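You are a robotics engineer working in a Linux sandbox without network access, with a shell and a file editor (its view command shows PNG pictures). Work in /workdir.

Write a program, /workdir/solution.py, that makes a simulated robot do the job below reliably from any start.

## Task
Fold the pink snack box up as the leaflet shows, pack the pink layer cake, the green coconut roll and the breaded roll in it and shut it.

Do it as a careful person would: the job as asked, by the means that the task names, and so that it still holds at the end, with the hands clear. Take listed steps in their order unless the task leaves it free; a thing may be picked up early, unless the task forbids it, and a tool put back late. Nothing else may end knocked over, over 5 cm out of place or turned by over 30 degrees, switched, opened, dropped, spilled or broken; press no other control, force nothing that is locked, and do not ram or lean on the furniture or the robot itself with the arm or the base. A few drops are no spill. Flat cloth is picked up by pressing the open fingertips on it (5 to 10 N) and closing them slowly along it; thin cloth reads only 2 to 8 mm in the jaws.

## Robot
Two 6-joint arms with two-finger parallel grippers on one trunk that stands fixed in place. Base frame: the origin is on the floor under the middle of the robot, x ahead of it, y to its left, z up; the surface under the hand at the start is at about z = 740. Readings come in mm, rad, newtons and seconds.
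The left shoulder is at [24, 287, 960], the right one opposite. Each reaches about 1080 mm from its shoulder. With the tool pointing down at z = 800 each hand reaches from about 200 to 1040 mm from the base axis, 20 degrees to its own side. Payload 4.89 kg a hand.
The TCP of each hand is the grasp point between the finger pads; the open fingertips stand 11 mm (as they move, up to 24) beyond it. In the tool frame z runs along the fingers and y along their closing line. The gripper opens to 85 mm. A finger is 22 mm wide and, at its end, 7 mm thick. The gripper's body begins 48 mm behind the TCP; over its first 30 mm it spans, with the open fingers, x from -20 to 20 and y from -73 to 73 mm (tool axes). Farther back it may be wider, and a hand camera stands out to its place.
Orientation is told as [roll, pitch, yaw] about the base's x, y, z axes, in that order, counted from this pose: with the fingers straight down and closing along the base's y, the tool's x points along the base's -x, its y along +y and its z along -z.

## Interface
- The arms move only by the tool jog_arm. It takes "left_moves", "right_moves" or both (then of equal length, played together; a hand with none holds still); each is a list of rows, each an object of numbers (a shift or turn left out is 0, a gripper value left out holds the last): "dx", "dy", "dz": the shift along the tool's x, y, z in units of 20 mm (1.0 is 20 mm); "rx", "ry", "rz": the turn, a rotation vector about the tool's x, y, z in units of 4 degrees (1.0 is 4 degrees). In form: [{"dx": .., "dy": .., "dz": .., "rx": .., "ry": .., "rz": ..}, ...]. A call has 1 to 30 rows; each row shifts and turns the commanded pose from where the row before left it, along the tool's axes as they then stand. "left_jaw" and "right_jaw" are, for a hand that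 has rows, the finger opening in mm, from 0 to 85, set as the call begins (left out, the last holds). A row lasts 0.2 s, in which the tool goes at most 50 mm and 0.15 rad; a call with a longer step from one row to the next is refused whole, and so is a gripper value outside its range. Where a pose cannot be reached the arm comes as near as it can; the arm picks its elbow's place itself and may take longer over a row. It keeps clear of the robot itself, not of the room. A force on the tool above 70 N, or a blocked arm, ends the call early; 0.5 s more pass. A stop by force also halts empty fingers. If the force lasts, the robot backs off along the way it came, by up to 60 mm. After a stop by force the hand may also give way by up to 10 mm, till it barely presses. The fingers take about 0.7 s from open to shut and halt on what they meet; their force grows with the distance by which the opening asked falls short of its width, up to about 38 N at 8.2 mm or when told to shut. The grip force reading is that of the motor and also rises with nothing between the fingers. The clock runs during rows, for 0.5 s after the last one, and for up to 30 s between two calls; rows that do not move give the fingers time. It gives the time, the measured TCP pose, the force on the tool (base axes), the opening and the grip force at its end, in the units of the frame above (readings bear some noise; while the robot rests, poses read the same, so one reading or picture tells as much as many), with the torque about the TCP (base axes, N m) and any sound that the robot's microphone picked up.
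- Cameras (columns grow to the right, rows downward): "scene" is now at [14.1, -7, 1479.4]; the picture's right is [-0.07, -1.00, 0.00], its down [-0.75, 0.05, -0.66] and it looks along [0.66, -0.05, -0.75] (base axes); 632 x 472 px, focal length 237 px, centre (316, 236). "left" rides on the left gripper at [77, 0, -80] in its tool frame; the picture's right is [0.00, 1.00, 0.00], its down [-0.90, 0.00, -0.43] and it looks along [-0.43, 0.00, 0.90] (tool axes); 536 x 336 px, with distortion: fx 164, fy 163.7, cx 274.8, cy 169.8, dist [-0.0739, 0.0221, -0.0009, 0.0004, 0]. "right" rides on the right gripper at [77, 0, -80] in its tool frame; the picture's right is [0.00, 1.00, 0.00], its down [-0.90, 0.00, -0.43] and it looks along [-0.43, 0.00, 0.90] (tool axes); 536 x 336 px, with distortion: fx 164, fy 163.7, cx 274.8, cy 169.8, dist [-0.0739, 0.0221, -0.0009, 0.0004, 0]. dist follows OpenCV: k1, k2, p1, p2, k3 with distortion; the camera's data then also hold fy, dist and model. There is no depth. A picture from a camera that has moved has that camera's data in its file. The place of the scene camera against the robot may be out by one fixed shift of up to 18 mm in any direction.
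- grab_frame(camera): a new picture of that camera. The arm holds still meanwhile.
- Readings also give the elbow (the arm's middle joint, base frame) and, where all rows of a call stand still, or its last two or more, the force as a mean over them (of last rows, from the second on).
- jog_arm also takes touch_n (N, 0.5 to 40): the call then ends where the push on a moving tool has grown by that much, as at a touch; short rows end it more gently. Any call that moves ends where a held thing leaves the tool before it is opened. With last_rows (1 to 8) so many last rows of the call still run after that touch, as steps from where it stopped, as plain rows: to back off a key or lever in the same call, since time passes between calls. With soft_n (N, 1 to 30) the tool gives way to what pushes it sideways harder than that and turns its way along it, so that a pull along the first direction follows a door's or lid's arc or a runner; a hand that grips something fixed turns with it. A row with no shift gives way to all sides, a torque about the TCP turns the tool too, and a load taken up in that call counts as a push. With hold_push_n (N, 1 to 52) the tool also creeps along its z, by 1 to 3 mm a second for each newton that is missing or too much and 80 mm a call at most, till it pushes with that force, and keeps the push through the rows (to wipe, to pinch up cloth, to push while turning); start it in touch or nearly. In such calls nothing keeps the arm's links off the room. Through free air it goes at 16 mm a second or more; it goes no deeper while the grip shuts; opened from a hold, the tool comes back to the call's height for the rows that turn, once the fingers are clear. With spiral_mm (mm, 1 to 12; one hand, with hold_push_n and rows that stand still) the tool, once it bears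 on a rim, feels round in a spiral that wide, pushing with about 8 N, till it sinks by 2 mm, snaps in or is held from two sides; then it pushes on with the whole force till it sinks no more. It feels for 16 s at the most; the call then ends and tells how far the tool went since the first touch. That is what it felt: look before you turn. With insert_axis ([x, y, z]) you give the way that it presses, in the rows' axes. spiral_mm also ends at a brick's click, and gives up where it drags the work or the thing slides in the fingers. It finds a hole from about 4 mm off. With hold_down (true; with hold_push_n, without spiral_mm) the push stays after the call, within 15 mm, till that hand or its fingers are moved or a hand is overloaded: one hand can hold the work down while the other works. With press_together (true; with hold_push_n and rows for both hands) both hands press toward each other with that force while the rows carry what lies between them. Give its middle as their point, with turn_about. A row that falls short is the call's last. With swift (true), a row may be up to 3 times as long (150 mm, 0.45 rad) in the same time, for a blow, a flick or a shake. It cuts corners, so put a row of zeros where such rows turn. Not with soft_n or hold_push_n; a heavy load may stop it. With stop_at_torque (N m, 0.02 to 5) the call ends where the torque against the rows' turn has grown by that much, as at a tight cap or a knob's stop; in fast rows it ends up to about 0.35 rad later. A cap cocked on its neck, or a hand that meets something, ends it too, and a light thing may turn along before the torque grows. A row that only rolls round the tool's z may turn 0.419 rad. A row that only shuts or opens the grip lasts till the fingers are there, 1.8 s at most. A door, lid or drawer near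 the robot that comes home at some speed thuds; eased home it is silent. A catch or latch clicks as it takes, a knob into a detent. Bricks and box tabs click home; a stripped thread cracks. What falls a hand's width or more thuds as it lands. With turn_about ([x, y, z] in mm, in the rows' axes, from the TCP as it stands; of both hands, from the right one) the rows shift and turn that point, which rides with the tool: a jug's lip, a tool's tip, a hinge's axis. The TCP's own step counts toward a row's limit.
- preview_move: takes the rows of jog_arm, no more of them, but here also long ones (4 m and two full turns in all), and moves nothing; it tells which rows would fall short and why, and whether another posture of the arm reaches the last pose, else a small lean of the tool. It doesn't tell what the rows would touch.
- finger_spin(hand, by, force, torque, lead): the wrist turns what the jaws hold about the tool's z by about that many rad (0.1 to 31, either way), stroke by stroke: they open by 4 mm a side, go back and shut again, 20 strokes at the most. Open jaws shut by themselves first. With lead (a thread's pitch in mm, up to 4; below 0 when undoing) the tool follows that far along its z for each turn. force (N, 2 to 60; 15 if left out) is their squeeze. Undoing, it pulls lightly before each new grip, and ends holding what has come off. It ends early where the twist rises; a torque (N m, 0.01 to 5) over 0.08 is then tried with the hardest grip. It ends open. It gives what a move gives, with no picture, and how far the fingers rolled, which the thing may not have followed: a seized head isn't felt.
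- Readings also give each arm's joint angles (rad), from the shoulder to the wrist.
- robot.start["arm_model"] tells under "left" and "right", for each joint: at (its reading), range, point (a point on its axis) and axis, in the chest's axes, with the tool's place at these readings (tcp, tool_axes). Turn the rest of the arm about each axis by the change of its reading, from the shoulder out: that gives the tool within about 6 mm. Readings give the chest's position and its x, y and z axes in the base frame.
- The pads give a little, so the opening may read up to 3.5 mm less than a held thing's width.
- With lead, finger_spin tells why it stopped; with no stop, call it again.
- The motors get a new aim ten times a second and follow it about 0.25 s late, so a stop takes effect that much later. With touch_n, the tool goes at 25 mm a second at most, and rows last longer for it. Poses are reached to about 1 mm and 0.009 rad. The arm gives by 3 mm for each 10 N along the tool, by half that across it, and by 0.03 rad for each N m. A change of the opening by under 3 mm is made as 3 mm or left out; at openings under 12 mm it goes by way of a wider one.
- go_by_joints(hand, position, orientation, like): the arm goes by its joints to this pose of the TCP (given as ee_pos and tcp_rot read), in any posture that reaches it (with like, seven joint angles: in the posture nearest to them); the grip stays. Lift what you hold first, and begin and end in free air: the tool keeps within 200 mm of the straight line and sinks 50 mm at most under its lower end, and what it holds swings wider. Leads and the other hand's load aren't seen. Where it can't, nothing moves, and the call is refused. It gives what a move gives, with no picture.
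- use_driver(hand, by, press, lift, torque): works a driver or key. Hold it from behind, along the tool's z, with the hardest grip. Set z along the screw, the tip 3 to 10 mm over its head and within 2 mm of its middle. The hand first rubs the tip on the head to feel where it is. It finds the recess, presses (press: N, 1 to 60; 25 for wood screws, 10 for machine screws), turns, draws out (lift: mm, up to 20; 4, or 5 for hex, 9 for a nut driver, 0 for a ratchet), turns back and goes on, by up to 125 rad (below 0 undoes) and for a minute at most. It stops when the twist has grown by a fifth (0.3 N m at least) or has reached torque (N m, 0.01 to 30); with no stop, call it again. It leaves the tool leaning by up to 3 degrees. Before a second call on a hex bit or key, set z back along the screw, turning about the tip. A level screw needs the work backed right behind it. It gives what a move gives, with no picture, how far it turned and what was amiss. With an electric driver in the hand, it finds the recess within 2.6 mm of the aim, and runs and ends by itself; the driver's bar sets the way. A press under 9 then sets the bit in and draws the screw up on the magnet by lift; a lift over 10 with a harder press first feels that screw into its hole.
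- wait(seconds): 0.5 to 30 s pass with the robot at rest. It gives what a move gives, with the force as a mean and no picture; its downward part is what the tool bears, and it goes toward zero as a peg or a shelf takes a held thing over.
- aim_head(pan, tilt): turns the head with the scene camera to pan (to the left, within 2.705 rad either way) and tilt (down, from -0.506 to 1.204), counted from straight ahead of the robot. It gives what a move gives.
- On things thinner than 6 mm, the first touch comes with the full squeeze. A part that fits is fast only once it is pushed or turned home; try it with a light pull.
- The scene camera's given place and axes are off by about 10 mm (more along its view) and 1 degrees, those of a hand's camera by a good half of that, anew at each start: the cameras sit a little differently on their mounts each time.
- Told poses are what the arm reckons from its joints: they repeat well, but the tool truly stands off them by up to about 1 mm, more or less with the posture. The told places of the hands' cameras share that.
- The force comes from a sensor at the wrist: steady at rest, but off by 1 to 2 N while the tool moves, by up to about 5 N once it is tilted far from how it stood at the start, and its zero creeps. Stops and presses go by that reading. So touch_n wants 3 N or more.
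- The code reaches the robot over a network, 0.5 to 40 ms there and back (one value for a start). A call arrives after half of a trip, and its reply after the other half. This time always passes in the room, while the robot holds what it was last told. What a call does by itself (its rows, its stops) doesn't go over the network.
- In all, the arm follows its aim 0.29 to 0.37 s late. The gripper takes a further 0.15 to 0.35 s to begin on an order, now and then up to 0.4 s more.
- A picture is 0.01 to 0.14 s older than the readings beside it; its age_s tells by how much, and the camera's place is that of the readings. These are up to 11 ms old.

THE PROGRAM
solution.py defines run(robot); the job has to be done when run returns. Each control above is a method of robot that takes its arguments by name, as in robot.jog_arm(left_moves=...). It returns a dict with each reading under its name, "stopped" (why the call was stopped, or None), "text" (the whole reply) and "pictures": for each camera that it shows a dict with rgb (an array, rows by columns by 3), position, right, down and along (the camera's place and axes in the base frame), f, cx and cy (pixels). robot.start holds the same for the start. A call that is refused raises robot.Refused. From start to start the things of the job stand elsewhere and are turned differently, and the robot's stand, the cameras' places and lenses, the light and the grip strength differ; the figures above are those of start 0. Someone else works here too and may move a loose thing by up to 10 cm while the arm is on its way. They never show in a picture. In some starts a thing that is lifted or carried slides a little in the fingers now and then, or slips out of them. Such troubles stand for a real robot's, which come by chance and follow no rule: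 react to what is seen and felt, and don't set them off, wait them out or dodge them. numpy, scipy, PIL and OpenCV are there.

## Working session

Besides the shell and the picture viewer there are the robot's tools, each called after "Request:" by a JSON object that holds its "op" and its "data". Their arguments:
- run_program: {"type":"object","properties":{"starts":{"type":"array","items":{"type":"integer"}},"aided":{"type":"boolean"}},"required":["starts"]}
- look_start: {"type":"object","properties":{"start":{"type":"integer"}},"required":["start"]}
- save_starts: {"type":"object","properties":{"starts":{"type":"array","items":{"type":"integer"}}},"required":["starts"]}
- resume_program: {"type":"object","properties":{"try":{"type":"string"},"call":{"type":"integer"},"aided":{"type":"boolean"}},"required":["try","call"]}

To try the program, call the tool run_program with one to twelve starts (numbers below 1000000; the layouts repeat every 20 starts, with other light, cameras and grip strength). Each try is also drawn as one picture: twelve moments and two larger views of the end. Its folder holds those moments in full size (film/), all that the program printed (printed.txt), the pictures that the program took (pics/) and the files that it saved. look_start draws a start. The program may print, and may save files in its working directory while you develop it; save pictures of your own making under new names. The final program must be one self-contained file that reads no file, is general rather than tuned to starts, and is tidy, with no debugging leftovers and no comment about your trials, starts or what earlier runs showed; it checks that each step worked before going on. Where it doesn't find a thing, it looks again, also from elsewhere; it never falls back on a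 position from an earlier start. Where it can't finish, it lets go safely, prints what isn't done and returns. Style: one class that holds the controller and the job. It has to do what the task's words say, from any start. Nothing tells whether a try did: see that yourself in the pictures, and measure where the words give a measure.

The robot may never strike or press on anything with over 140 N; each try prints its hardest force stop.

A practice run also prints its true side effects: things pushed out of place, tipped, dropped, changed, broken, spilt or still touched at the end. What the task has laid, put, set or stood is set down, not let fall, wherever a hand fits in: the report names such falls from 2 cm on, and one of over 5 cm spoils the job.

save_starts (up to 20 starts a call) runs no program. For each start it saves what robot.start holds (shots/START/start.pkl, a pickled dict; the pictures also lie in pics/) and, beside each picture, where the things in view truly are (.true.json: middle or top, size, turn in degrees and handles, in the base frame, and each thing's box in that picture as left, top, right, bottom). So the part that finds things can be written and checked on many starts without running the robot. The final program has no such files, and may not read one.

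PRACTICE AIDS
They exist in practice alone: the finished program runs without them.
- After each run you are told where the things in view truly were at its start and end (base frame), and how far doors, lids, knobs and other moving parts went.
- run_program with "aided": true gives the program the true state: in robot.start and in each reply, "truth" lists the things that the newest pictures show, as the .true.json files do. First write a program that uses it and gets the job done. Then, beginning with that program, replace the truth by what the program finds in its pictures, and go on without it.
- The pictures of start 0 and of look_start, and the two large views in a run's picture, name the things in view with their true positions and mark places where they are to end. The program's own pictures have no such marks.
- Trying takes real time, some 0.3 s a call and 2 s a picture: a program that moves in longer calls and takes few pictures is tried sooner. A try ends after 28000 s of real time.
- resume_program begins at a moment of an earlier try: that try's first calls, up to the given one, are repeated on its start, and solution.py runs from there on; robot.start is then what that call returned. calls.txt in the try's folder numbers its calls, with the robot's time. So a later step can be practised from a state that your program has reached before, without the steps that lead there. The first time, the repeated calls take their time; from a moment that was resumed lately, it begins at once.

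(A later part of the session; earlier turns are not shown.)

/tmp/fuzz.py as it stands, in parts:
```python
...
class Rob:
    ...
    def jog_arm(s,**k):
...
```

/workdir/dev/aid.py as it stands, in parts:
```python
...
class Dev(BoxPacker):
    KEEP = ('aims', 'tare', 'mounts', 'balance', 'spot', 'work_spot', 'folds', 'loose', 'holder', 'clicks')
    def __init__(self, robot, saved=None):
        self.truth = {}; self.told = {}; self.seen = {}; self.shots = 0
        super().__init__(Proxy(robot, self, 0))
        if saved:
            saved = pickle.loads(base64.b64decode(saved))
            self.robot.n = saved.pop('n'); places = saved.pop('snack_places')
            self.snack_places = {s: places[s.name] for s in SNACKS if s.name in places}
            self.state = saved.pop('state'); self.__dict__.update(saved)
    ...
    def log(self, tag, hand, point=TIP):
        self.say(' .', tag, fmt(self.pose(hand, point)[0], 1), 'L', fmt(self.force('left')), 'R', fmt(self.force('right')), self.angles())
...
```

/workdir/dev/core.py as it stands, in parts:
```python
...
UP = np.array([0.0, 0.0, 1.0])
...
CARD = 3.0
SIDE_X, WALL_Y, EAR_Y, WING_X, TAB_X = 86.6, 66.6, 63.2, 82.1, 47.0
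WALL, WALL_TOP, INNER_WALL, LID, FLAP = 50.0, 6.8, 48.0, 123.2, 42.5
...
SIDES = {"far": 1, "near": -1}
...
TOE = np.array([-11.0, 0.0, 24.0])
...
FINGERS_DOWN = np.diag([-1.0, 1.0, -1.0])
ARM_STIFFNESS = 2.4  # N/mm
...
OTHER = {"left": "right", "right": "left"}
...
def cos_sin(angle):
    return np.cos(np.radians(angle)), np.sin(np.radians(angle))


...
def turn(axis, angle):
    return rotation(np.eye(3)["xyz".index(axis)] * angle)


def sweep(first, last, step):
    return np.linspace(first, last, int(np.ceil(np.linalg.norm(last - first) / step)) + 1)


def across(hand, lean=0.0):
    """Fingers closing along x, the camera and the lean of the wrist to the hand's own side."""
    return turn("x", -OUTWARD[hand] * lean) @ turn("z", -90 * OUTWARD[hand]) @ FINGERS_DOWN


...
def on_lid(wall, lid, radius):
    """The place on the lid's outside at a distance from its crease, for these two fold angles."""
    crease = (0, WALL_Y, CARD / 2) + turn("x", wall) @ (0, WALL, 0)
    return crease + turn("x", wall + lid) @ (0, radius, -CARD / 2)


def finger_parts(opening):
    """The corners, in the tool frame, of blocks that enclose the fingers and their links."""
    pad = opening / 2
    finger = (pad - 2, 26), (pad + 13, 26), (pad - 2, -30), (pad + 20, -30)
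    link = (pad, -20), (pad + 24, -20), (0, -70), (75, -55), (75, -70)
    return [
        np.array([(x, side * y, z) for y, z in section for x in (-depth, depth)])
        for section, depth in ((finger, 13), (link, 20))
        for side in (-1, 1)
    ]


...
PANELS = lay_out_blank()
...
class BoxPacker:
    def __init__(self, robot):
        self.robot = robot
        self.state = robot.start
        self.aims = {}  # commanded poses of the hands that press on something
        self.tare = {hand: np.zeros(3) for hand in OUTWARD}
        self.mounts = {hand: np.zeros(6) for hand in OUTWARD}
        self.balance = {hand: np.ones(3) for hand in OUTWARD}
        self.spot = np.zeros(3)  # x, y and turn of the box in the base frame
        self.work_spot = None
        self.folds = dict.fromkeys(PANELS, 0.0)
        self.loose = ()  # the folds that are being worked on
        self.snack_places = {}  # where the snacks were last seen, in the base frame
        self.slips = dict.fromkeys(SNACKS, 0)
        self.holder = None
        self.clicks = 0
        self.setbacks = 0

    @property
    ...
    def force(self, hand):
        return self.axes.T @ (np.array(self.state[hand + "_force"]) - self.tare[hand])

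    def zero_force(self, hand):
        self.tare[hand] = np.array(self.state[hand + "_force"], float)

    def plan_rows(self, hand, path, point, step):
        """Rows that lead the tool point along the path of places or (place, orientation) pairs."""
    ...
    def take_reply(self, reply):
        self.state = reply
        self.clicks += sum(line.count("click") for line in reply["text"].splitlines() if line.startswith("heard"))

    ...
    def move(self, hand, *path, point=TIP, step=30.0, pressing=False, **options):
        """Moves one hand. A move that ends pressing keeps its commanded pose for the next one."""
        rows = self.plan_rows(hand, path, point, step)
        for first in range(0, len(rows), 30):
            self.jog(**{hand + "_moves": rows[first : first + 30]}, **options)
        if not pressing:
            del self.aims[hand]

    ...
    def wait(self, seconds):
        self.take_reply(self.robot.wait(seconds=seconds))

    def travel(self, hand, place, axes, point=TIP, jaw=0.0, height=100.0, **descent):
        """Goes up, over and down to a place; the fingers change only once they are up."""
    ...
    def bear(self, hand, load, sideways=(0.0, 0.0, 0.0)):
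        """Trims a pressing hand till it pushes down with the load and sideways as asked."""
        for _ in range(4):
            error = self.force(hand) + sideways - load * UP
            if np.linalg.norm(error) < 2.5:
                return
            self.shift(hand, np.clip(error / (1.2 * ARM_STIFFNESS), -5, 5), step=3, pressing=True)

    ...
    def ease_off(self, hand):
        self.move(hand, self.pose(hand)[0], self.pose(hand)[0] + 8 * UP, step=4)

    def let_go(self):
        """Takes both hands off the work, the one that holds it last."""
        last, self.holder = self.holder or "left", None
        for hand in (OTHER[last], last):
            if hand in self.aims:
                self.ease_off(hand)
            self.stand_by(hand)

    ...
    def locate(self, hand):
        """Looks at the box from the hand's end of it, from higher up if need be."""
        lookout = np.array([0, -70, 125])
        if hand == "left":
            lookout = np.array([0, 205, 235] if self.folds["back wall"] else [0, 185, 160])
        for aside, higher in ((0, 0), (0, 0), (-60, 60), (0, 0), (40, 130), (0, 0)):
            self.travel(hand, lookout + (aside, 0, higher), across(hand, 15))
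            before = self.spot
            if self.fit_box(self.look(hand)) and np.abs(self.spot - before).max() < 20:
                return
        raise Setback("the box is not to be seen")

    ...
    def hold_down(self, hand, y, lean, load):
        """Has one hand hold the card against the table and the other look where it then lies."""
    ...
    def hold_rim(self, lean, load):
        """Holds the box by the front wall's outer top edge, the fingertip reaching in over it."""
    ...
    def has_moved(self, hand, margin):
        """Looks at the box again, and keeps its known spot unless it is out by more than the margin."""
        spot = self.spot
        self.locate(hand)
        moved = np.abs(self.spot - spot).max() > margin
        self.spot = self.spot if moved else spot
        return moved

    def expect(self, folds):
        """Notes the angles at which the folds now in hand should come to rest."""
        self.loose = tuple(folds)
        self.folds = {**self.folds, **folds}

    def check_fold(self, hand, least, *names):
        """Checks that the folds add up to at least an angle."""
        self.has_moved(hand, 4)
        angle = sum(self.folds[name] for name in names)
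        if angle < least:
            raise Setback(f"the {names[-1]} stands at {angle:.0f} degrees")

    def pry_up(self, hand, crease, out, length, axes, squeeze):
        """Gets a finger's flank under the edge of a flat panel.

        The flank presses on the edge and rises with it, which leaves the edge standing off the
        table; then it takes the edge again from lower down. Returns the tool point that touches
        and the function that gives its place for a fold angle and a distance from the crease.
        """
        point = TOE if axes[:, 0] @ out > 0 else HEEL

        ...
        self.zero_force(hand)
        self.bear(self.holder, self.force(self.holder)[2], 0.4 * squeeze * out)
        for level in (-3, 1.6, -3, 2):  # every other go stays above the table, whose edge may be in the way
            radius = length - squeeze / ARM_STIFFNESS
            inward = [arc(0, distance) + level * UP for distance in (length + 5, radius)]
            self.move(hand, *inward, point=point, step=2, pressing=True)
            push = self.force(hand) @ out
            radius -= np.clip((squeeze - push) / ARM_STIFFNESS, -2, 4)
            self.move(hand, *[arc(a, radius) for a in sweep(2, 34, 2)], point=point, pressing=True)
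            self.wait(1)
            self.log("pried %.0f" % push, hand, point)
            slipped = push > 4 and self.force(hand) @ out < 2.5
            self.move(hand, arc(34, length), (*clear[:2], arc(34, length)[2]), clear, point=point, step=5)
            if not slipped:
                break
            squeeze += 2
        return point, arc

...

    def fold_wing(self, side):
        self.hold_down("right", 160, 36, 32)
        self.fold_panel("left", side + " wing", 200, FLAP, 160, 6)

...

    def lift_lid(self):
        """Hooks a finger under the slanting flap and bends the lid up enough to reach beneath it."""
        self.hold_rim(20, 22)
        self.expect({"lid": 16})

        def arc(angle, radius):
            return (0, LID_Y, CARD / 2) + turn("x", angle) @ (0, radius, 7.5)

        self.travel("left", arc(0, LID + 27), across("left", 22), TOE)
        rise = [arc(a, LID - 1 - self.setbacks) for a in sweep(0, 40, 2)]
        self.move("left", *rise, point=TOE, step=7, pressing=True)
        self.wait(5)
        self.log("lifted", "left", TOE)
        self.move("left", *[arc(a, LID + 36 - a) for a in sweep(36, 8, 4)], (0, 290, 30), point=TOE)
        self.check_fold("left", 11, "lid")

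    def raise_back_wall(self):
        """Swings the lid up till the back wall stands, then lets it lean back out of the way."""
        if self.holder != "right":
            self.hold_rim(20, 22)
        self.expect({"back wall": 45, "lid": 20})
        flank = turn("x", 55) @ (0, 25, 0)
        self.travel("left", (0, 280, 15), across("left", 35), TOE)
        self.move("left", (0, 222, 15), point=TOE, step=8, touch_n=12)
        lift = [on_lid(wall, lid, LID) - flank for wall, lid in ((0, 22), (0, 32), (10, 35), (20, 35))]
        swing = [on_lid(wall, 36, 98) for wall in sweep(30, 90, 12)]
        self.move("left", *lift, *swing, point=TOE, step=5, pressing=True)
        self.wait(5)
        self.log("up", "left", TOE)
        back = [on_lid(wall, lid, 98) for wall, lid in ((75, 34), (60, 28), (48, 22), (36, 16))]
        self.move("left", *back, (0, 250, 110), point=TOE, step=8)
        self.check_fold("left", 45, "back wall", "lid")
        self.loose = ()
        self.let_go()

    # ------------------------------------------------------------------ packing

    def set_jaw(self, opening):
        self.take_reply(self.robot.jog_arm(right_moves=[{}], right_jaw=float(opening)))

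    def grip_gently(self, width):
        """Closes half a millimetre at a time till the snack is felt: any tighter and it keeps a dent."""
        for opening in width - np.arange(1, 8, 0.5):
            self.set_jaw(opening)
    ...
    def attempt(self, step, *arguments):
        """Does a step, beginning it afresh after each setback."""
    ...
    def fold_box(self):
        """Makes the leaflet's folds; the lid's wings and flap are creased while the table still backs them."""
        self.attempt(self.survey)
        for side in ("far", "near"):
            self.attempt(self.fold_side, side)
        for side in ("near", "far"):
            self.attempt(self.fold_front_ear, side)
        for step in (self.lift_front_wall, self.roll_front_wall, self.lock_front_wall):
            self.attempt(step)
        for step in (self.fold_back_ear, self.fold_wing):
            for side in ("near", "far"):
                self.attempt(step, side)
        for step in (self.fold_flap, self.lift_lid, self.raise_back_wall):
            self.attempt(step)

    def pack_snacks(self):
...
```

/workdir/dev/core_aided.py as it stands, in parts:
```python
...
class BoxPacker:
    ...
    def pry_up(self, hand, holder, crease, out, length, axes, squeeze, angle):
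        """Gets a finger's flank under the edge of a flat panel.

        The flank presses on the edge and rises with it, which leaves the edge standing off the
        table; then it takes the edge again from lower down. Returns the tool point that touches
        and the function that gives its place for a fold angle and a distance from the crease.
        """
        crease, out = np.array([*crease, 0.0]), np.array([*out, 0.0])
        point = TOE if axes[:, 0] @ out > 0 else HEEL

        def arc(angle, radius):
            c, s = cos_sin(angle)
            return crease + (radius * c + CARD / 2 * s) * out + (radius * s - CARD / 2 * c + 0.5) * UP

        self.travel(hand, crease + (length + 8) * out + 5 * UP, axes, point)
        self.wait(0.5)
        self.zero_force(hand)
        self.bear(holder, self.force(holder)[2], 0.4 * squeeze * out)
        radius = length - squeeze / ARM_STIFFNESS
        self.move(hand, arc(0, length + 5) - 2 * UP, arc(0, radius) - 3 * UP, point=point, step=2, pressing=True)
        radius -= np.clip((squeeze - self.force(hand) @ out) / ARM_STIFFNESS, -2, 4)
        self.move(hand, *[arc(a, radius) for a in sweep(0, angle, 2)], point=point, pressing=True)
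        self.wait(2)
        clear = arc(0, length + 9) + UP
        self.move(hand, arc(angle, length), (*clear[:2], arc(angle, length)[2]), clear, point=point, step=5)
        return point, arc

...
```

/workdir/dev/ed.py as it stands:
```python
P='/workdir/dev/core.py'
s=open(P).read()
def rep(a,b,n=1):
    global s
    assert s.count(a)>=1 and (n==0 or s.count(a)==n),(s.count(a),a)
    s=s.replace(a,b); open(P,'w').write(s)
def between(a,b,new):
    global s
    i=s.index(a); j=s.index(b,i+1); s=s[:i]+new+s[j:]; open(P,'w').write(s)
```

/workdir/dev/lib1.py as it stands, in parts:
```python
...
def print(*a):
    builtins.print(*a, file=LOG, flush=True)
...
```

```bash
cd /workdir; python - <<'E'
import sys; sys.path.insert(0,'dev')
from ed import *
rep('''def finger_parts(opening):''','''def astride_flap(wall, lid, flap, x, radius, tilt):
    """The left hand's pose with the flap between its fingers, their tips at a distance from its crease."""
    crease, slope = on_lid(wall, lid, LID) + turn("x", wall + lid) @ (0, 0, CARD / 2), wall + lid + flap
    return crease + turn("x", slope) @ (x, radius, 0), turn("x", slope - 90) @ turn("y", -tilt) @ FINGERS_DOWN


def finger_parts(opening):''')
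rep('''        self.holder = None
        self.clicks = 0
''','''        self.holder = None
        self.pinching = False  # whether the lid or its flap is between the left hand's fingers
        self.clicks = 0
''')
rep('''    def let_go(self):
        """Takes both hands off the work, the one that holds it last."""
        last, self.holder = self.holder or "left", None
        for hand in (OTHER[last], last):
''','''    def set_jaw(self, hand, opening):
        self.take_reply(self.robot.jog_arm(**{hand + "_moves": [{}], hand + "_jaw": float(opening)}))

    def back_out(self, hand, distance):
        place, axes = self.pose(hand)
        self.move(hand, (place, axes), place - distance * axes[:, 2], step=15)

    def unpinch(self):
        self.set_jaw("left", 30)
        self.back_out("left", 90)
        self.pinching = False

    def let_go(self):
        """Takes both hands off the work, the one that holds it last."""
        last, self.holder = self.holder or "left", None
        if self.pinching:
            self.unpinch()
        for hand in (OTHER[last], last):
''')
rep('''    def set_jaw(self, opening):
        self.take_reply(self.robot.jog_arm(right_moves=[{}], right_jaw=float(opening)))

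''','')
import re, ed
ed.s=re.sub(r'self\.set_jaw\((?!")', 'self.set_jaw("right", ', ed.s)
rep('''        lookout = np.array([0, -70, 125])
        if hand == "left":
            lookout = np.array([0, 205, 235] if self.folds["back wall"] else [0, 185, 160])
''','''        lookout, lean = np.array([0, -70, 125]), 15
        if hand == "left":
            lookout = np.array([0, 205, 235] if self.folds["back wall"] else [0, 185, 160])
        elif self.pinching:
            lookout, lean = np.array([0, 0, 175]), 45
''')
rep("self.travel(hand, lookout + (aside, 0, higher), across(hand, 15))","self.travel(hand, lookout + (aside, 0, higher), across(hand, lean))")
between('''    def fold_wing(self, side):''','''    # ------------------------------------------------------------------ packing''','''    def lift_lid(self):
        """Bends the lid up by the edge of its flap, so that a finger can get under it."""
        self.hold_down("right", 0, 35, 26)
        self.expect({"lid": 16, "flap": 8})
        panel, length = PANELS["lid"], LID + FLAP
        _, arc = self.pry_up("left", panel.crease, panel.out, length, across("left"), 10)
        self.log("back", "left", TOE)
        self.check_fold("left", 9, "lid")

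    def raise_back_wall(self):
        """Swings the lid up till the back wall stands, then lets it lean back out of the way."""
        self.hold_rim(20, 22)
        self.expect({"back wall": 45, "lid": 20, "flap": 8})
        flank = turn("x", 55) @ (0, 25, 0)
        self.travel("left", (0, 320, 15), across("left", 35), TOE)
        self.move("left", (0, 268, 15), point=TOE, step=8, touch_n=12)
        self.log("under", "left", TOE)
        lift = [on_lid(wall, lid, LID + FLAP) - flank for wall, lid in ((0, 22), (0, 32), (10, 35), (20, 35))]
        swing = [on_lid(wall, 36, 98) for wall in sweep(30, 90, 12)]
        self.move("left", *lift, *swing, point=TOE, step=5, pressing=True)
        self.wait(5)
        self.log("up", "left", TOE)
        back = [on_lid(wall, lid, 98) for wall, lid in ((75, 34), (60, 28), (48, 22), (36, 16))]
        self.move("left", *back, (0, 250, 110), point=TOE, step=8)
        self.check_fold("left", 45, "back wall", "lid")

    def pinch(self, flap, x, radius, tilt):
        """Puts the left hand's fingers over the flap of the raised lid and shuts them."""
        folds = self.folds["back wall"], self.folds["lid"], flap
        self.travel("left", *astride_flap(*folds, x, FLAP + 30, tilt), jaw=60)
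        self.pinching = True
        self.move("left", astride_flap(*folds, x, radius, tilt), step=8, touch_n=8)
        self.set_jaw("left", 0)
        self.log("pinched", "left")

    def fold_wing(self, side):
        """The left hand holds the raised lid, reaching over its flap, while the right one sweeps a wing round."""
        if not self.pinching:
            self.let_go()
            self.locate("left")
            self.pinch(0, 0, -18, 0)
        self.expect({side + " wing": 93})
        grip, axes = self.pose("left")
        lid = axes @ FINGERS_DOWN @ turn("x", 90)

        def pose(angle, radius):
            c, s = cos_sin(angle)
            off = CARD / 2 + 7 * abs(cos_sin(angle - 60)[0])
            place = SIDES[side] * (WING_X + radius * c + off * s), -24, radius * s - off * c
            return grip + lid @ place, lid @ turn("y", SIDES[side] * 30) @ across("right", -30)

        outside = [pose(angle, 62) for angle in (90, 60, 30, 0, -18)]
        self.travel("right", *pose(100, 90), TOE)
        self.move("right", *outside, point=TOE, step=12)
        self.log("outside", "right", TOE)
        self.move("right", *[pose(a, 35) for a in sweep(-25, 30, 5)], point=TOE, step=4, pressing=True)
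        self.log("30", "right", TOE)
        self.move("right", *[pose(a, 35) for a in sweep(35, 160, 5)], point=TOE, step=4, pressing=True)
        self.wait(6)
        self.log("creased", "right", TOE)
        self.move("right", *[pose(a, 35) for a in sweep(160, 75, 9)], pose(75, 90), point=TOE)
        self.check_fold("right", 80, side + " wing")

    def fold_flap(self):
        """Creases the flap only part of the way: its spring against the front wall keeps the lid shut."""
        self.loose = ("back wall", "lid", "flap")
        self.hold_rim(42, 20)
        begin = np.array([self.folds[name] for name in self.loose])
        rest, bent = np.array([*begin[:2], 63]), np.array([38, 10, 116])
        grasp = -35, 21, 15
        self.pinch(begin[2], *grasp)
        self.folds = {**self.folds, "flap": rest[2]}
        self.move("left", *[astride_flap(*folds, *grasp) for folds in sweep(begin, bent, 4)], pressing=True)
        self.wait(2)
        self.log("creased", "left")
        self.move("left", *[astride_flap(*folds, *grasp) for folds in sweep(bent, rest, 5)])
        self.log("rest", "left")
        self.unpinch()
        self.check_fold("left", 50, "flap")
        self.loose = ()
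        self.let_go()

''')
rep('''        """Makes the leaflet's folds; the lid's wings and flap are creased while the table still backs them."""''','''        """Makes the leaflet's folds in its order."""''')
rep('''        for step in (self.fold_back_ear, self.fold_wing):
            for side in ("near", "far"):
                self.attempt(step, side)
        for step in (self.fold_flap, self.lift_lid, self.raise_back_wall):
            self.attempt(step)
''','''        for side in ("near", "far"):
            self.attempt(self.fold_back_ear, side)
        for step in (self.lift_lid, self.raise_back_wall):
            self.attempt(step)
        for side in ("near", "far"):
            self.attempt(self.fold_wing, side)
        self.attempt(self.fold_flap)
''')
E
sed -i "s/'holder', 'clicks')/'holder', 'clicks', 'pinching')/" dev/aid.py
grep -n "set_jaw" dev/core.py
dev/rs 066_start100 200 <<'E'
global ATTEMPTS
ATTEMPTS = 1
try:
    b.attempt(b.lift_lid); b.attempt(b.raise_back_wall)
    b.attempt(b.fold_wing, "near"); b.attempt(b.fold_wing, "far"); b.attempt(b.fold_flap)
except Setback as e: print(e)
E
```

```text
416:    def set_jaw(self, hand, opening):
424:        self.set_jaw("left", 30)
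836:        self.set_jaw("left", 0)
891:            self.set_jaw("right", opening)
894:                    self.set_jaw("right", opening + 5)
895:                    self.set_jaw("right", opening)
903:            self.set_jaw("right", opening + 4)
941:            self.set_jaw("right", snack.length + 8)
973:        self.set_jaw("right", self.state["right_gripper_width"] + 7)
```

Request:
{"op": "resume_program", "data": {"try": "066_start100", "call": 200, "aided": true}}

```text
start 100: the program ran to its end; ended at 459 s after 13 calls; force stops 0; side effects: kue box is still touched; picture: runs/070_start100/film.png
truly, at the start (base frame, mm): pink snack box middle [639.0, 79.0, 741.0], turned 4.0 degrees; pink layer cake middle [565.0, -247.0, 754.0], turned -90.0 degrees; pink snack box inside top [639.0, 81.0, 743.0], turned 4.0 degrees; green coconut roll middle [640.0, -241.0, 755.0], turned -86.0 degrees; breaded roll middle [715.0, -235.0, 755.0], turned -82.0 degrees; pink snack box left back ear middle [521.0, 162.0, 741.0], turned to 0.0 degrees (shut 90.0, open 0.0); pink snack box left side middle [528.0, 71.0, 741.0], turned to -0.0 degrees (shut 90.0, open 0.0); pink snack box back wall middle [632.0, 171.0, 741.0], turned to -0.0 degrees (shut 90.0, open 0.0); pink snack box left lid wing middle [525.0, 253.0, 741.0], turned to 0.0 degrees (shut 90.0, open 0.0); steel cake dish middle [640.0, -241.0, 744.0], turned -86.0 degrees; pink snack box lid middle [626.0, 257.0, 741.0], turned to -0.0 degrees (shut 90.0, open 0.0); pink snack box left front ear middle [535.0, -21.0, 741.0], turned to -0.0 degrees (shut 90.0, open 0.0); square bamboo tray middle [638.0, -480.0, 751.0], turned -90.0 degrees; pink snack box front wall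 middle [646.0, -12.0, 741.0], turned to -0.0 degrees (shut 90.0, open 0.0); pink snack box wall top middle [648.0, -41.0, 741.0], turned to -0.0 degrees (shut 90.0, open 0.0); pink snack box right back ear middle [744.0, 179.0, 741.0], turned to 0.0 degrees (shut 90.0, open 0.0)
truly, at the end (base frame, mm): pink snack box middle [593.0, 34.0, 741.0], turned -1.0 degrees; pink layer cake middle [565.0, -247.0, 754.0], turned -90.0 degrees; pink snack box inside top [593.0, 36.0, 743.0], turned -1.0 degrees; pink snack box inner wall middle [591.0, -25.0, 767.0], turned to 86.1 degrees (shut 90.0, open 0.0); pink snack box front wall middle [591.0, -32.0, 767.0], turned to 89.4 degrees (shut 90.0, open 0.0); pink snack box wall top middle [591.0, -29.0, 791.0], turned to 93.1 degrees (shut 90.0, open 0.0); pink snack box left side middle [506.0, 37.0, 767.0], turned to 90.0 degrees (shut 90.0, open 0.0); pink snack box right side middle [679.0, 32.0, 767.0], turned to 89.9 degrees (shut 90.0, open 0.0); pink snack box left back ear middle [536.0, 96.0, 766.0], turned to 96.2 degrees (shut 90.0, open 0.0); pink snack box right back ear middle [653.0, 94.0, 767.0], turned to 94.6 degrees (shut 90.0, open 0.0); pink snack box back wall middle [595.0, 126.0, 741.0], turned to 0.0 degrees (shut 90.0, open 0.0); pink snack box lid middle [597.0, 212.0, 751.0], turned to 8.4 degrees (shut 90.0, open 0.0); pink snack box lid flap middle [599.0, 293.0, 763.0], turned to 1.1 degrees (shut 90.0, open 0.0); pink snack box left lid wing middle [497.0, 217.0, 751.0], turned to -0.0 degrees (shut 90.0, open 0.0); pink snack box right lid wing middle [698.0, 212.0, 751.0], turned to -0.0 degrees (shut 90.0, open 0.0); steel cake dish middle [640.0, -241.0, 744.0], turned -86.0 degrees
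truly, parts that move: pink snack box left back ear turns from 90 (shut) to 0 (open) degrees: 0 at the start, -36.2 to 163.9 on the way, 96.2 at the end; pink snack box left side turns from 90 (shut) to 0 (open) degrees: -0 at the start, -0.1 to 148.6 on the way, 90 at the end; pink snack box back wall turns from 90 (shut) to 0 (open) degrees: -0 at the start, -0 to -0 on the way, 0 at the end; pink snack box left lid wing turns from 90 (shut) to 0 (open) degrees: 0 at the start, 0 to 0 on the way, -0 at the end; pink snack box lid turns from 90 (shut) to 0 (open) degrees: -0 at the start, -0 to 8.4 on the way, 8.4 at the end; pink snack box left front ear turns from 90 (shut) to 0 (open) degrees: -0 at the start, -36.2 to 152.3 on the way, 89.6 at the end; pink snack box front wall turns from 90 (shut) to 0 (open) degrees: -0 at the start, -0 to 90.6 on the way, 89.4 at the end; pink snack box wall top turns from 90 (shut) to 0 (open) degrees: -0 at the start, -0 to 98.2 on the way, 93.1 at the end
the lid stands at 8 degrees
```

```bash
cd /workdir; dev/pr
```

```text
/workdir/runs/070_start100
433 == lift_lid call 200
449 . pried 10 0.5,255.1,90.8 L 1,8,4 R -1,-4,25 FW=89 WT=93 IW=86 FLA=7 FS=90 FFE=90 FBE=95 NS=90 NFE=90 NBE=96 (593,34,-1)
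455 . back -0.5,291.9,0.1 L 0,-0,0 R -1,-4,26 FLA=1
459 fit 1 l err -0.7,0.9,-0.5 LID 8/8 FLA 6
459 SETBACK lift_lid the lid stands at 8 degrees
```

```bash
cd /workdir; python - <<'E'
import sys; sys.path.insert(0,'dev')
from ed import *
rep("def pry_up(self, hand, crease, out, length, axes, squeeze):","def pry_up(self, hand, crease, out, length, axes, squeeze, angle=34):")
rep("for a in sweep(2, 34, 2)]","for a in sweep(2, angle, 2)]")
rep("self.move(hand, arc(34, length), (*clear[:2], arc(34, length)[2]), clear, point=point, step=5)","self.move(hand, arc(angle, length), (*clear[:2], arc(angle, length)[2]), clear, point=point, step=5)")
rep('''        self.expect({"lid": 16, "flap": 8})
        panel, length = PANELS["lid"], LID + FLAP
        _, arc = self.pry_up("left", panel.crease, panel.out, length, across("left"), 10)
''','''        self.expect({"lid": 16})
        self.pry_up("left", PANELS["lid"].crease, PANELS["lid"].out, LID + FLAP, across("left"), 12, 50)
''')
rep('''self.expect({"back wall": 45, "lid": 20, "flap": 8})''','''self.expect({"back wall": 45, "lid": 20})''')
E
cat > dev/t78 <<'X'
#!/bin/bash
cd /workdir; dev/rs $1 $2 <<'E'
global ATTEMPTS
ATTEMPTS = 1
try:
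    b.attempt(b.lift_lid); b.attempt(b.raise_back_wall)
    b.attempt(b.fold_wing, "near"); b.attempt(b.fold_wing, "far"); b.attempt(b.fold_flap)
except Setback as e: print(e)
E
X
chmod +x dev/t78; dev/t78 066_start100 200
```

```text
(no output)
```

Request:
{"op": "resume_program", "data": {"try": "066_start100", "call": 200, "aided": true}}

```text
start 100: the program ran to its end; ended at 659 s after 85 calls; force stops 0; side effects: kue box flap is still touched; picture: runs/071_start100/film.png
truly, at the start (base frame, mm): pink snack box middle [639.0, 79.0, 741.0], turned 4.0 degrees; pink layer cake middle [565.0, -247.0, 754.0], turned -90.0 degrees; pink snack box inside top [639.0, 81.0, 743.0], turned 4.0 degrees; green coconut roll middle [640.0, -241.0, 755.0], turned -86.0 degrees; breaded roll middle [715.0, -235.0, 755.0], turned -82.0 degrees; pink snack box left back ear middle [521.0, 162.0, 741.0], turned to 0.0 degrees (shut 90.0, open 0.0); pink snack box left side middle [528.0, 71.0, 741.0], turned to -0.0 degrees (shut 90.0, open 0.0); pink snack box back wall middle [632.0, 171.0, 741.0], turned to -0.0 degrees (shut 90.0, open 0.0); pink snack box left lid wing middle [525.0, 253.0, 741.0], turned to 0.0 degrees (shut 90.0, open 0.0); steel cake dish middle [640.0, -241.0, 744.0], turned -86.0 degrees; pink snack box lid middle [626.0, 257.0, 741.0], turned to -0.0 degrees (shut 90.0, open 0.0); pink snack box left front ear middle [535.0, -21.0, 741.0], turned to -0.0 degrees (shut 90.0, open 0.0); square bamboo tray middle [638.0, -480.0, 751.0], turned -90.0 degrees; pink snack box front wall middle [646.0, -12.0, 741.0], turned to -0.0 degrees (shut 90.0, open 0.0); pink snack box wall top middle [648.0, -41.0, 741.0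], turned to -0.0 degrees (shut 90.0, open 0.0); pink snack box right back ear middle [744.0, 179.0, 741.0], turned to 0.0 degrees (shut 90.0, open 0.0)
truly, at the end (base frame, mm): pink snack box middle [595.0, 28.0, 743.0], turned -1.0 degrees; pink layer cake middle [565.0, -247.0, 754.0], turned -90.0 degrees; pink snack box inside top [595.0, 29.0, 745.0], turned -1.0 degrees; green coconut roll middle [640.0, -241.0, 755.0], turned -86.0 degrees; breaded roll middle [715.0, -235.0, 755.0], turned -82.0 degrees; pink snack box lid flap middle [599.0, 225.0, 864.0], turned to -4.4 degrees (shut 90.0, open 0.0); pink snack box lid middle [598.0, 178.0, 797.0], turned to 54.9 degrees (shut 90.0, open 0.0); pink snack box left lid wing middle [514.0, 166.0, 810.0], turned to 86.3 degrees (shut 90.0, open 0.0); pink snack box right lid wing middle [698.0, 178.0, 800.0], turned to -0.0 degrees (shut 90.0, open 0.0); pink snack box wall top middle [593.0, -37.0, 792.0], turned to 93.1 degrees (shut 90.0, open 0.0); pink snack box back wall middle [597.0, 119.0, 746.0], turned to -0.1 degrees (shut 90.0, open 0.0); pink snack box inner wall middle [594.0, -33.0, 767.0], turned to 86.1 degrees (shut 90.0, open 0.0); pink snack box front wall middle [593.0, -40.0, 767.0], turned to 89.4 degrees (shut 90.0, open 0.0); pink snack box right back ear middle [655.0, 87.0, 770.0], turned to 94.5 degrees (shut 90.0, open 0.0); pink snack box left back ear middle [537.0, 89.0, 770.0], turned to 96.0 degrees (shut 90.0, open 0.0); pink snack box left side middle [508.0, 29.0, 768.0], turned to 89.9 degrees (shut 90.0, open 0.0)
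truly, parts that move: pink snack box left back ear turns from 90 (shut) to 0 (open) degrees: 0 at the start, 0 to 96.2 on the way, 96 at the end; pink snack box left side turns from 90 (shut) to 0 (open) degrees: -0 at the start, -0 to 90 on the way, 89.9 at the end; pink snack box back wall turns from 90 (shut) to 0 (open) degrees: -0 at the start, -0.2 to 12.6 on the way, -0.1 at the end; pink snack box left lid wing turns from 90 (shut) to 0 (open) degrees: 0 at the start, 0 to 146.7 on the way, 86.3 at the end; pink snack box lid turns from 90 (shut) to 0 (open) degrees: -0 at the start, -0 to 123.1 on the way, 54.9 at the end; pink snack box left front ear turns from 90 (shut) to 0 (open) degrees: -0 at the start, -0 to -0 on the way, -0 at the end; pink snack box front wall turns from 90 (shut) to 0 (open) degrees: -0 at the start, -0 to 90.5 on the way, 89.4 at the end; pink snack box wall top turns from 90 (shut) to 0 (open) degrees: -0 at the start, -0 to 93.1 on the way, 93.1 at the end
the far wing stands at -3 degrees
```

```bash
cd /workdir; dev/pr
```

```text
/workdir/runs/071_start100
433 == lift_lid call 200
451 . pried 13 -0.2,221.6,122.9 L -0,2,1 R -1,-4,25 FW=89 WT=93 IW=86 BW=8 LID=42 FLA=5 FS=90 FBE=95 NS=90 NBE=96 (593,34,-1)
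470 . pried 8 0.5,219.6,120.5 L -0,0,-0 R -0,-4,26 BW=10 FLA=2
490 . pried 13 -0.3,220.3,119.8 L -0,1,-0 R -0,-3,26 (593,35,-1)
510 . pried 12 -0.7,218.6,119.4 L -0,1,-1 R -0,-4,26 (593,34,-2)
520 . back -0.7,292.4,2.2 L 0,0,0 R -0,-3,26 BW=0 LID=14
523 fit 1 l err 0.1,0.6,0.4 LID 15/14
523 == raise_back_wall call 229
533 fit 2 r err -0.2,-2.2,0.3 LID 15/14
543 fit 3 l err -0.3,-0.4,0.4 LID 15/14
550 . under 0,267.6,14.9 L 1,0,-2 R -1,-1,23 (593,35,-2)
572 . up -1.2,11.4,129.7 L 0,1,-1 R -1,-1,21 BW=9 LID=123
584 fit 4 l err 0,3.9,0.0 BW 30/-0 LID 24/64
584 == fold_wing near call 256
593 fit 5 l err -0.2,3.9,0.3 BW 31 LID 21/64
604 . pinched -0.1,174.3,109.6 L 1,0,-2 R 0,1,-1 BW=-0 LID=56 FLA=-5 (593,29,-1)
611 . outside -140.5,177.1,77.5 L 0,-0,-1 R -1,-0,-0 (593,28,-2)
615 . 30 -117.4,151.3,96.9 L 4,-1,-0 R -4,2,-2 LID=52 FLA=-3 NWG=38 (599,24,0)
628 . creased -49.8,147.4,101.8 L 1,2,-4 R -1,-1,2 LID=59 FLA=-7 NWG=147 (595,34,-1)
634 fit 6 r err -0.8,-0.1,1.0 NWG 95/86
634 == fold_wing far call 276
639 . outside 115.2,125.2,122.3 L 0,0,-1 R 0,0,0 LID=56 FLA=-5 NWG=86 (595,29,-1)
640 . 30 113.8,133,114.3 L 1,-0,-2 R 0,0,-0 
653 . creased 48.1,132.3,117.4 L 0,0,-2 R 1,0,-0 
659 fit 7 r err -1.4,-1.1,0.7 FWG -3/-0
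659 SETBACK fold_wing the far wing stands at -3 degrees
```

```bash
cd /workdir; dev/rs 066_start100 200 <<'E'
b.hold_rim(30, 26)
hand, point, length = "left", TOE, WALL + LID + FLAP
crease, out = PANELS["back wall"].crease, PANELS["back wall"].out
def arc(angle, radius):
    c, s = cos_sin(angle)
    return crease + (radius * c + CARD / 2 * s) * out + (radius * s - CARD / 2 * c + 0.5) * UP
b.travel(hand, arc(0, length + 9) + 6 * UP, across("left"), point); b.wait(0.5); b.zero_force(hand)
squeeze = 12
b.bear("right", 26, 0.4 * squeeze * out)
radius = length - squeeze / ARM_STIFFNESS
b.move(hand, *[arc(0, d) - 3 * UP for d in (length + 5, radius)], point=point, step=2, pressing=True)
push = b.force(hand) @ out
radius -= np.clip((squeeze - push) / ARM_STIFFNESS, -2, 4)
b.log("pressed", hand, TOE)
for a0, a1 in ((2, 10), (12, 20), (22, 34), (36, 44), (46, 54), (56, 64), (66, 74)):
    b.move(hand, *[arc(a, radius) for a in sweep(a0, a1, 2)], point=point, pressing=True)
    b.log("a%d" % a1, hand, TOE)
b.wait(3); b.log("dwelt", hand, TOE)
b.move(hand, *[arc(a, radius) for a in sweep(74, 56, 4)], arc(50, length + 25), point=point)
b.expect({"back wall": 20, "lid": 15}); b.has_moved("left", 4)
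b.attempt(lambda: None)
E
```

```text
(no output)
```

Request:
{"op": "resume_program", "data": {"try": "066_start100", "call": 200, "aided": true}}

```text
start 100: the program ran to its end; ended at 485 s after 33 calls; force stops 0; side effects: kue box front is still touched; kue box roll is still touched; picture: runs/072_start100/film.png
truly, at the start (base frame, mm): pink snack box middle [639.0, 79.0, 741.0], turned 4.0 degrees; pink layer cake middle [565.0, -247.0, 754.0], turned -90.0 degrees; pink snack box inside top [639.0, 81.0, 743.0], turned 4.0 degrees; green coconut roll middle [640.0, -241.0, 755.0], turned -86.0 degrees; breaded roll middle [715.0, -235.0, 755.0], turned -82.0 degrees; pink snack box left back ear middle [521.0, 162.0, 741.0], turned to 0.0 degrees (shut 90.0, open 0.0); pink snack box left side middle [528.0, 71.0, 741.0], turned to -0.0 degrees (shut 90.0, open 0.0); pink snack box back wall middle [632.0, 171.0, 741.0], turned to -0.0 degrees (shut 90.0, open 0.0); pink snack box left lid wing middle [525.0, 253.0, 741.0], turned to 0.0 degrees (shut 90.0, open 0.0); steel cake dish middle [640.0, -241.0, 744.0], turned -86.0 degrees; pink snack box lid middle [626.0, 257.0, 741.0], turned to -0.0 degrees (shut 90.0, open 0.0); pink snack box left front ear middle [535.0, -21.0, 741.0], turned to -0.0 degrees (shut 90.0, open 0.0); square bamboo tray middle [638.0, -480.0, 751.0], turned -90.0 degrees; pink snack box front wall middle [646.0, -12.0, 741.0], turned to -0.0 degrees (shut 90.0, open 0.0); pink snack box wall top middle [648.0, -41.0, 741.0], turned to -0.0 degrees (shut 90.0, open 0.0); pink snack box right back ear middle [744.0, 179.0, 741.0], turned to 0.0 degrees (shut 90.0, open 0.0)
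truly, at the end (base frame, mm): pink snack box middle [593.0, 35.0, 742.0], turned -1.0 degrees; pink layer cake middle [565.0, -247.0, 754.0], turned -90.0 degrees; pink snack box inside top [593.0, 36.0, 743.0], turned -1.0 degrees; green coconut roll middle [640.0, -241.0, 755.0], turned -86.0 degrees; breaded roll middle [715.0, -235.0, 755.0], turned -82.0 degrees; pink snack box wall top middle [591.0, -28.0, 791.0], turned to 93.0 degrees (shut 90.0, open 0.0); pink snack box front wall middle [591.0, -32.0, 767.0], turned to 90.4 degrees (shut 90.0, open 0.0); pink snack box inner wall middle [591.0, -24.0, 766.0], turned to 86.2 degrees (shut 90.0, open 0.0); pink snack box left side middle [506.0, 37.0, 767.0], turned to 90.0 degrees (shut 90.0, open 0.0); pink snack box right side middle [679.0, 33.0, 767.0], turned to 89.9 degrees (shut 90.0, open 0.0); pink snack box left back ear middle [535.0, 96.0, 767.0], turned to 96.1 degrees (shut 90.0, open 0.0); pink snack box right back ear middle [653.0, 94.0, 767.0], turned to 94.5 degrees (shut 90.0, open 0.0); pink snack box back wall middle [595.0, 127.0, 742.0], turned to -0.0 degrees (shut 90.0, open 0.0); steel cake dish middle [640.0, -241.0, 744.0], turned -86.0 degrees; pink snack box lid flap middle [598.0, 295.0, 751.0], turned to 0.7 degrees (shut 90.0, open 0.0); pink snack box lid middle [597.0, 213.0, 746.0], turned to 3.8 degrees (shut 90.0, open 0.0)
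truly, parts that move: pink snack box left back ear turns from 90 (shut) to 0 (open) degrees: 0 at the start, 0 to 96.2 on the way, 96.1 at the end; pink snack box left side turns from 90 (shut) to 0 (open) degrees: -0 at the start, -0 to 90 on the way, 90 at the end; pink snack box back wall turns from 90 (shut) to 0 (open) degrees: -0 at the start, -0 to 8.1 on the way, -0 at the end; pink snack box left lid wing turns from 90 (shut) to 0 (open) degrees: 0 at the start, 0 to 0 on the way, 0 at the end; pink snack box lid turns from 90 (shut) to 0 (open) degrees: -0 at the start, -0 to 13.9 on the way, 3.8 at the end; pink snack box left front ear turns from 90 (shut) to 0 (open) degrees: -0 at the start, -0 to -0 on the way, -0 at the end; pink snack box front wall turns from 90 (shut) to 0 (open) degrees: -0 at the start, -0 to 90.5 on the way, 90.4 at the end; pink snack box wall top turns from 90 (shut) to 0 (open) degrees: -0 at the start, -0 to 93.1 on the way, 93 at the end
```

```bash
cd /workdir; dev/pr
```

```text
/workdir/runs/072_start100
443 fit 1 r err -0.4,-2.7,0.3 FBE 95/95
455 fit 2 l err -0.3,-0.2,-0.5 FBE 95/95
464 . pressed 0.9,284.2,-0.3 L -1,19,10 R -0,-4,26 FW=90 WT=93 IW=86 FS=90 FBE=95 NS=90 NBE=96 (593,34,-1)
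465 . a10 0,280.6,35.8 L 0,10,0 R -1,-5,26 BW=4 LID=8
467 . a20 -0.1,270.6,71.5 L 0,8,1 R -1,-5,27 BW=8 LID=14 FLA=4
469 . a34 0.2,244.5,118.2 L -0,0,-0 R -1,-3,26 BW=-0 LID=4 FLA=1 (593,35,-1)
471 . a44 0.3,220.9,147.4 L -0,0,-1 R -0,-3,26 
473 . a54 0.2,193.8,171.6 L -0,0,-1 R -1,-2,26 
474 . a64 0.2,161.9,190.9 L -1,0,-0 R -0,-2,26 
476 . a74 0.3,127.7,204.5 L -0,0,-0 R -0,-2,26 
480 . dwelt 0,127.4,204.8 L -0,0,-0 R -0,-2,26 
485 fit 3 l err -0.7,-0.4,-0.3 BW -1/-0 LID 6/4
485 == <lambda> call 233
```

```bash
cd /workdir; tail -12 runs/071_start100/all.txt | cut -c1-220; python - <<'E'
import sys; sys.path.insert(0,'dev')
from ed import *
rep("def pry_up(self, hand, crease, out, length, axes, squeeze, angle=34):","def pry_up(self, hand, crease, out, length, axes, squeeze):")
rep("for a in sweep(2, angle, 2)]","for a in sweep(2, 34, 2)]")
rep("self.move(hand, arc(angle, length), (*clear[:2], arc(angle, length)[2]), clear, point=point, step=5)","self.move(hand, arc(34, length), (*clear[:2], arc(34, length)[2]), clear, point=point, step=5)")
between('''    def lift_lid(self):''','''    def pinch(self''','''    def lift_lid(self):
        """Bends the lid up by the edge of its flap, far enough for the fingers to take hold of it."""
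        self.hold_rim(30, 26)
        self.expect({"back wall": 5, "lid": 33})
        panel, length = PANELS["lid"], LID + FLAP
        _, arc = self.pry_up("left", panel.crease, panel.out, length, across("left"), 12)
        rise = [arc(a, length - np.interp(a, [0, 30, 74], [6.5, 9, 12])) for a in sweep(1, 74, 3)]
        self.move("left", *rise, point=TOE, step=9, pressing=True)
        self.wait(3)
        self.log("lifted", "left", TOE)
        self.move("left", *rise[:8:-1], (0, 310, 70), point=TOE, step=12)
        self.check_fold("left", 28, "back wall", "lid")

''')
rep("FLAP + 30, tilt), jaw=60)","FLAP + 30, tilt), jaw=40)")
rep('''    def fold_wing(self, side):
        """The left hand holds the raised lid, reaching over its flap, while the right one sweeps a wing round."""
''','''    def raise_back_wall(self):
        """Leads the lid up till the back wall stands, then lets both lean back as far as they spring."""
        if self.holder != "right":
            self.hold_rim(30, 26)
        self.pinch(0, 0, -18, 0)
        begin = np.array([self.folds["back wall"], self.folds["lid"]])
        upright, rest = np.array([88, 14]), np.array([47, 22])
        self.expect({"back wall": rest[0], "lid": rest[1]})
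        self.move("left", *[astride_flap(*f, 0, 0, -18, 0) for f in sweep(begin, upright, 3)], pressing=True)
        self.wait(5)
        self.log("up", "left")
        self.move("left", *[astride_flap(*f, 0, 0, -18, 0) for f in sweep(upright, rest, 4)])
        self.log("rest", "left")
        self.holder = None
        self.ease_off("right")
        self.check_fold("right", 35, "back wall")

    def fold_wing(self, side):
        """The left hand holds the raised lid, reaching over its flap, while the right one sweeps a wing round."""
''')
rep('''        self.move("right", *outside, point=TOE, step=12)
''','''        self.say(self.robot.preview_move(right_moves=self.plan_rows("right", outside, TOE, 12))["text"], self.aims.pop("right") and "")
        self.move("right", *outside, point=TOE, step=12)
''')
E
dev/t78 066_start100 200
```

```text
272 627.7 l [  0.6 175.2 108.9] e[0. 0. 0.] f[ 1.1  1.8 -4.1] r [-52.5 137.8  97.3] e[ 0.5 -0.7  1.9] f[-1.  -1.4  2.1] 0.0 30.8
273 631.0 l [  0.4 174.9 109.3] e[0. 0. 0.] f[ 0.4 -0.5 -1.8] r [-116.3   83.1  139.2] e[-0.1 -0.2  0. ] f[-0.4  0.3 -0.9] 0.0 30.2
274 632.2 l [  0.4 174.8 109.3] e[0. 0. 0.] f[ 0.8 -0.2 -1.7] r [-116.    83.1  174.8] e[ 0.3 -0.  -0.2] f[ 0.1 -0.3 -0.8] 0.0 30.8
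275 634.1 l [  0.5 174.8 109.2] e[0. 0. 0.] f[ 0.5 -0.1 -1.9] r [ -0.4  -0.5 174.8] e[-0.4 -0.5 -0.2] f[ 0.7 -0.6  0.4] 0.0 30.3
277 636.7 l [  4.  185.  109.1] e[0. 0. 0.] f[ 0.2  0.2 -1.9] r [ 77.8  88.6 140. ] e[-0.2  0.7 -1.1] f[-0.   0.6 -0.3] 0.0 30.5
278 638.6 l [  3.8 184.9 109.1] e[0. 0. 0.] f[ 0.3  0.  -1.4] r [117.7 115.5 117.7] e[-29.  -58.6  46. ] f[0.1 0.4 0.1] 0.0 30.6
279 640.2 l [  3.8 184.9 109.2] e[0. 0. 0.] f[ 0.7 -0.1 -1.6] r [116.3 123.3 109.7] e[ -5.9 -25.5  17.5] f[ 0.4  0.4 -0.2] 0.0 31.2
280 646.1 l [  3.8 184.9 109.1] e[0. 0. 0.] f[ 0.3  0.1 -1.7] r [ 50.5 122.8 112.8] e[ -5.6 -24.8  18.2] f[ 0.5  0.4 -0.1] 0.0 30.4
281 652.7 l [  3.8 184.9 109.1] e[0. 0. 0.] f[ 0.5  0.2 -1.8] r [ 50.6 122.7 112.8] e[ -5.5 -24.9  18.2] f[ 0.7  0.3 -0.2] 0.0 30.9
282 656.0 l [  3.9 184.8 109.2] e[0. 0. 0.] f[ 0.2  0.3 -2. ] r [112.1  65.3 155.6] e[ -6.1 -25.6  17.7] f[ 0.7  0.8 -0.2] 0.0 30.3
283 656.9 l [  3.8 184.9 109.2] e[0. 0. 0.] f[ 0.1  0.4 -1.5] r [112.   65.2 175.1] e[-0.1 -0.1  0.1] f[ 0.2  0.5 -1. ] 0.0 30.4
284 659.1 l [  3.8 184.6 109.1] e[0. 0. 0.] f[ 0.3  0.  -2.1] r [ -0.7   0.2 175.1] e[-0.7  0.2  0.1] f[ 0.7 -0.6  0.2] 0.0 30.2
```

Request:
{"op": "resume_program", "data": {"try": "066_start100", "call": 200, "aided": true}}

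```text
start 100: the program ran to its end; ended at 641 s after 88 calls; force stops 0; side effects: none; picture: runs/073_start100/film.png
truly, at the start (base frame, mm): pink snack box middle [639.0, 79.0, 741.0], turned 4.0 degrees; pink layer cake middle [565.0, -247.0, 754.0], turned -90.0 degrees; pink snack box inside top [639.0, 81.0, 743.0], turned 4.0 degrees; green coconut roll middle [640.0, -241.0, 755.0], turned -86.0 degrees; breaded roll middle [715.0, -235.0, 755.0], turned -82.0 degrees; pink snack box left back ear middle [521.0, 162.0, 741.0], turned to 0.0 degrees (shut 90.0, open 0.0); pink snack box left side middle [528.0, 71.0, 741.0], turned to -0.0 degrees (shut 90.0, open 0.0); pink snack box back wall middle [632.0, 171.0, 741.0], turned to -0.0 degrees (shut 90.0, open 0.0); pink snack box left lid wing middle [525.0, 253.0, 741.0], turned to 0.0 degrees (shut 90.0, open 0.0); steel cake dish middle [640.0, -241.0, 744.0], turned -86.0 degrees; pink snack box lid middle [626.0, 257.0, 741.0], turned to -0.0 degrees (shut 90.0, open 0.0); pink snack box left front ear middle [535.0, -21.0, 741.0], turned to -0.0 degrees (shut 90.0, open 0.0); square bamboo tray middle [638.0, -480.0, 751.0], turned -90.0 degrees; pink snack box front wall middle [646.0, -12.0, 741.0], turned to -0.0 degrees (shut 90.0, open 0.0); pink snack box wall top middle [648.0, -41.0, 741.0], turned to -0.0 degrees (shut 90.0, open 0.0); pink snack box right back ear middle [744.0, 179.0, 741.0], turned to 0.0 degrees (shut 90.0, open 0.0)
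truly, at the end (base frame, mm): pink snack box middle [590.0, 36.0, 742.0], turned -3.0 degrees; pink layer cake middle [565.0, -247.0, 754.0], turned -90.0 degrees; pink snack box inside top [590.0, 38.0, 743.0], turned -3.0 degrees; green coconut roll middle [640.0, -241.0, 755.0], turned -86.0 degrees; breaded roll middle [715.0, -235.0, 755.0], turned -82.0 degrees; pink snack box wall top middle [587.0, -27.0, 791.0], turned to 92.9 degrees (shut 90.0, open 0.0); pink snack box front wall middle [587.0, -30.0, 767.0], turned to 89.4 degrees (shut 90.0, open 0.0); pink snack box lid flap middle [596.0, 166.0, 908.0], turned to 54.0 degrees (shut 90.0, open 0.0); pink snack box right side middle [676.0, 32.0, 767.0], turned to 89.9 degrees (shut 90.0, open 0.0); pink snack box left side middle [504.0, 40.0, 767.0], turned to 89.9 degrees (shut 90.0, open 0.0); pink snack box left back ear middle [534.0, 99.0, 767.0], turned to 95.6 degrees (shut 90.0, open 0.0); pink snack box right back ear middle [651.0, 95.0, 767.0], turned to 94.1 degrees (shut 90.0, open 0.0); pink snack box lid middle [595.0, 160.0, 833.0], turned to 31.4 degrees (shut 90.0, open 0.0); pink snack box back wall middle [594.0, 122.0, 758.0], turned to 40.8 degrees (shut 90.0, open 0.0); steel cake dish middle [640.0, -241.0, 744.0], turned -86.0 degrees; pink snack box right lid wing middle [676.0, 139.0, 841.0], turned to 91.8 degrees (shut 90.0, open 0.0)
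truly, parts that move: pink snack box left back ear turns from 90 (shut) to 0 (open) degrees: 0 at the start, 0 to 96.2 on the way, 95.6 at the end; pink snack box left side turns from 90 (shut) to 0 (open) degrees: -0 at the start, -0 to 90 on the way, 89.9 at the end; pink snack box back wall turns from 90 (shut) to 0 (open) degrees: -0 at the start, -0 to 87.6 on the way, 40.8 at the end; pink snack box left lid wing turns from 90 (shut) to 0 (open) degrees: 0 at the start, 0 to 154.8 on the way, 91.3 at the end; pink snack box lid turns from 90 (shut) to 0 (open) degrees: -0 at the start, -0 to 61.3 on the way, 31.4 at the end; pink snack box left front ear turns from 90 (shut) to 0 (open) degrees: -0 at the start, -0 to -0 on the way, -0 at the end; pink snack box front wall turns from 90 (shut) to 0 (open) degrees: -0 at the start, -0 to 90.5 on the way, 89.4 at the end; pink snack box wall top turns from 90 (shut) to 0 (open) degrees: -0 at the start, -0 to 93.1 on the way, 92.9 at the end
the flap stands at 44 degrees
```

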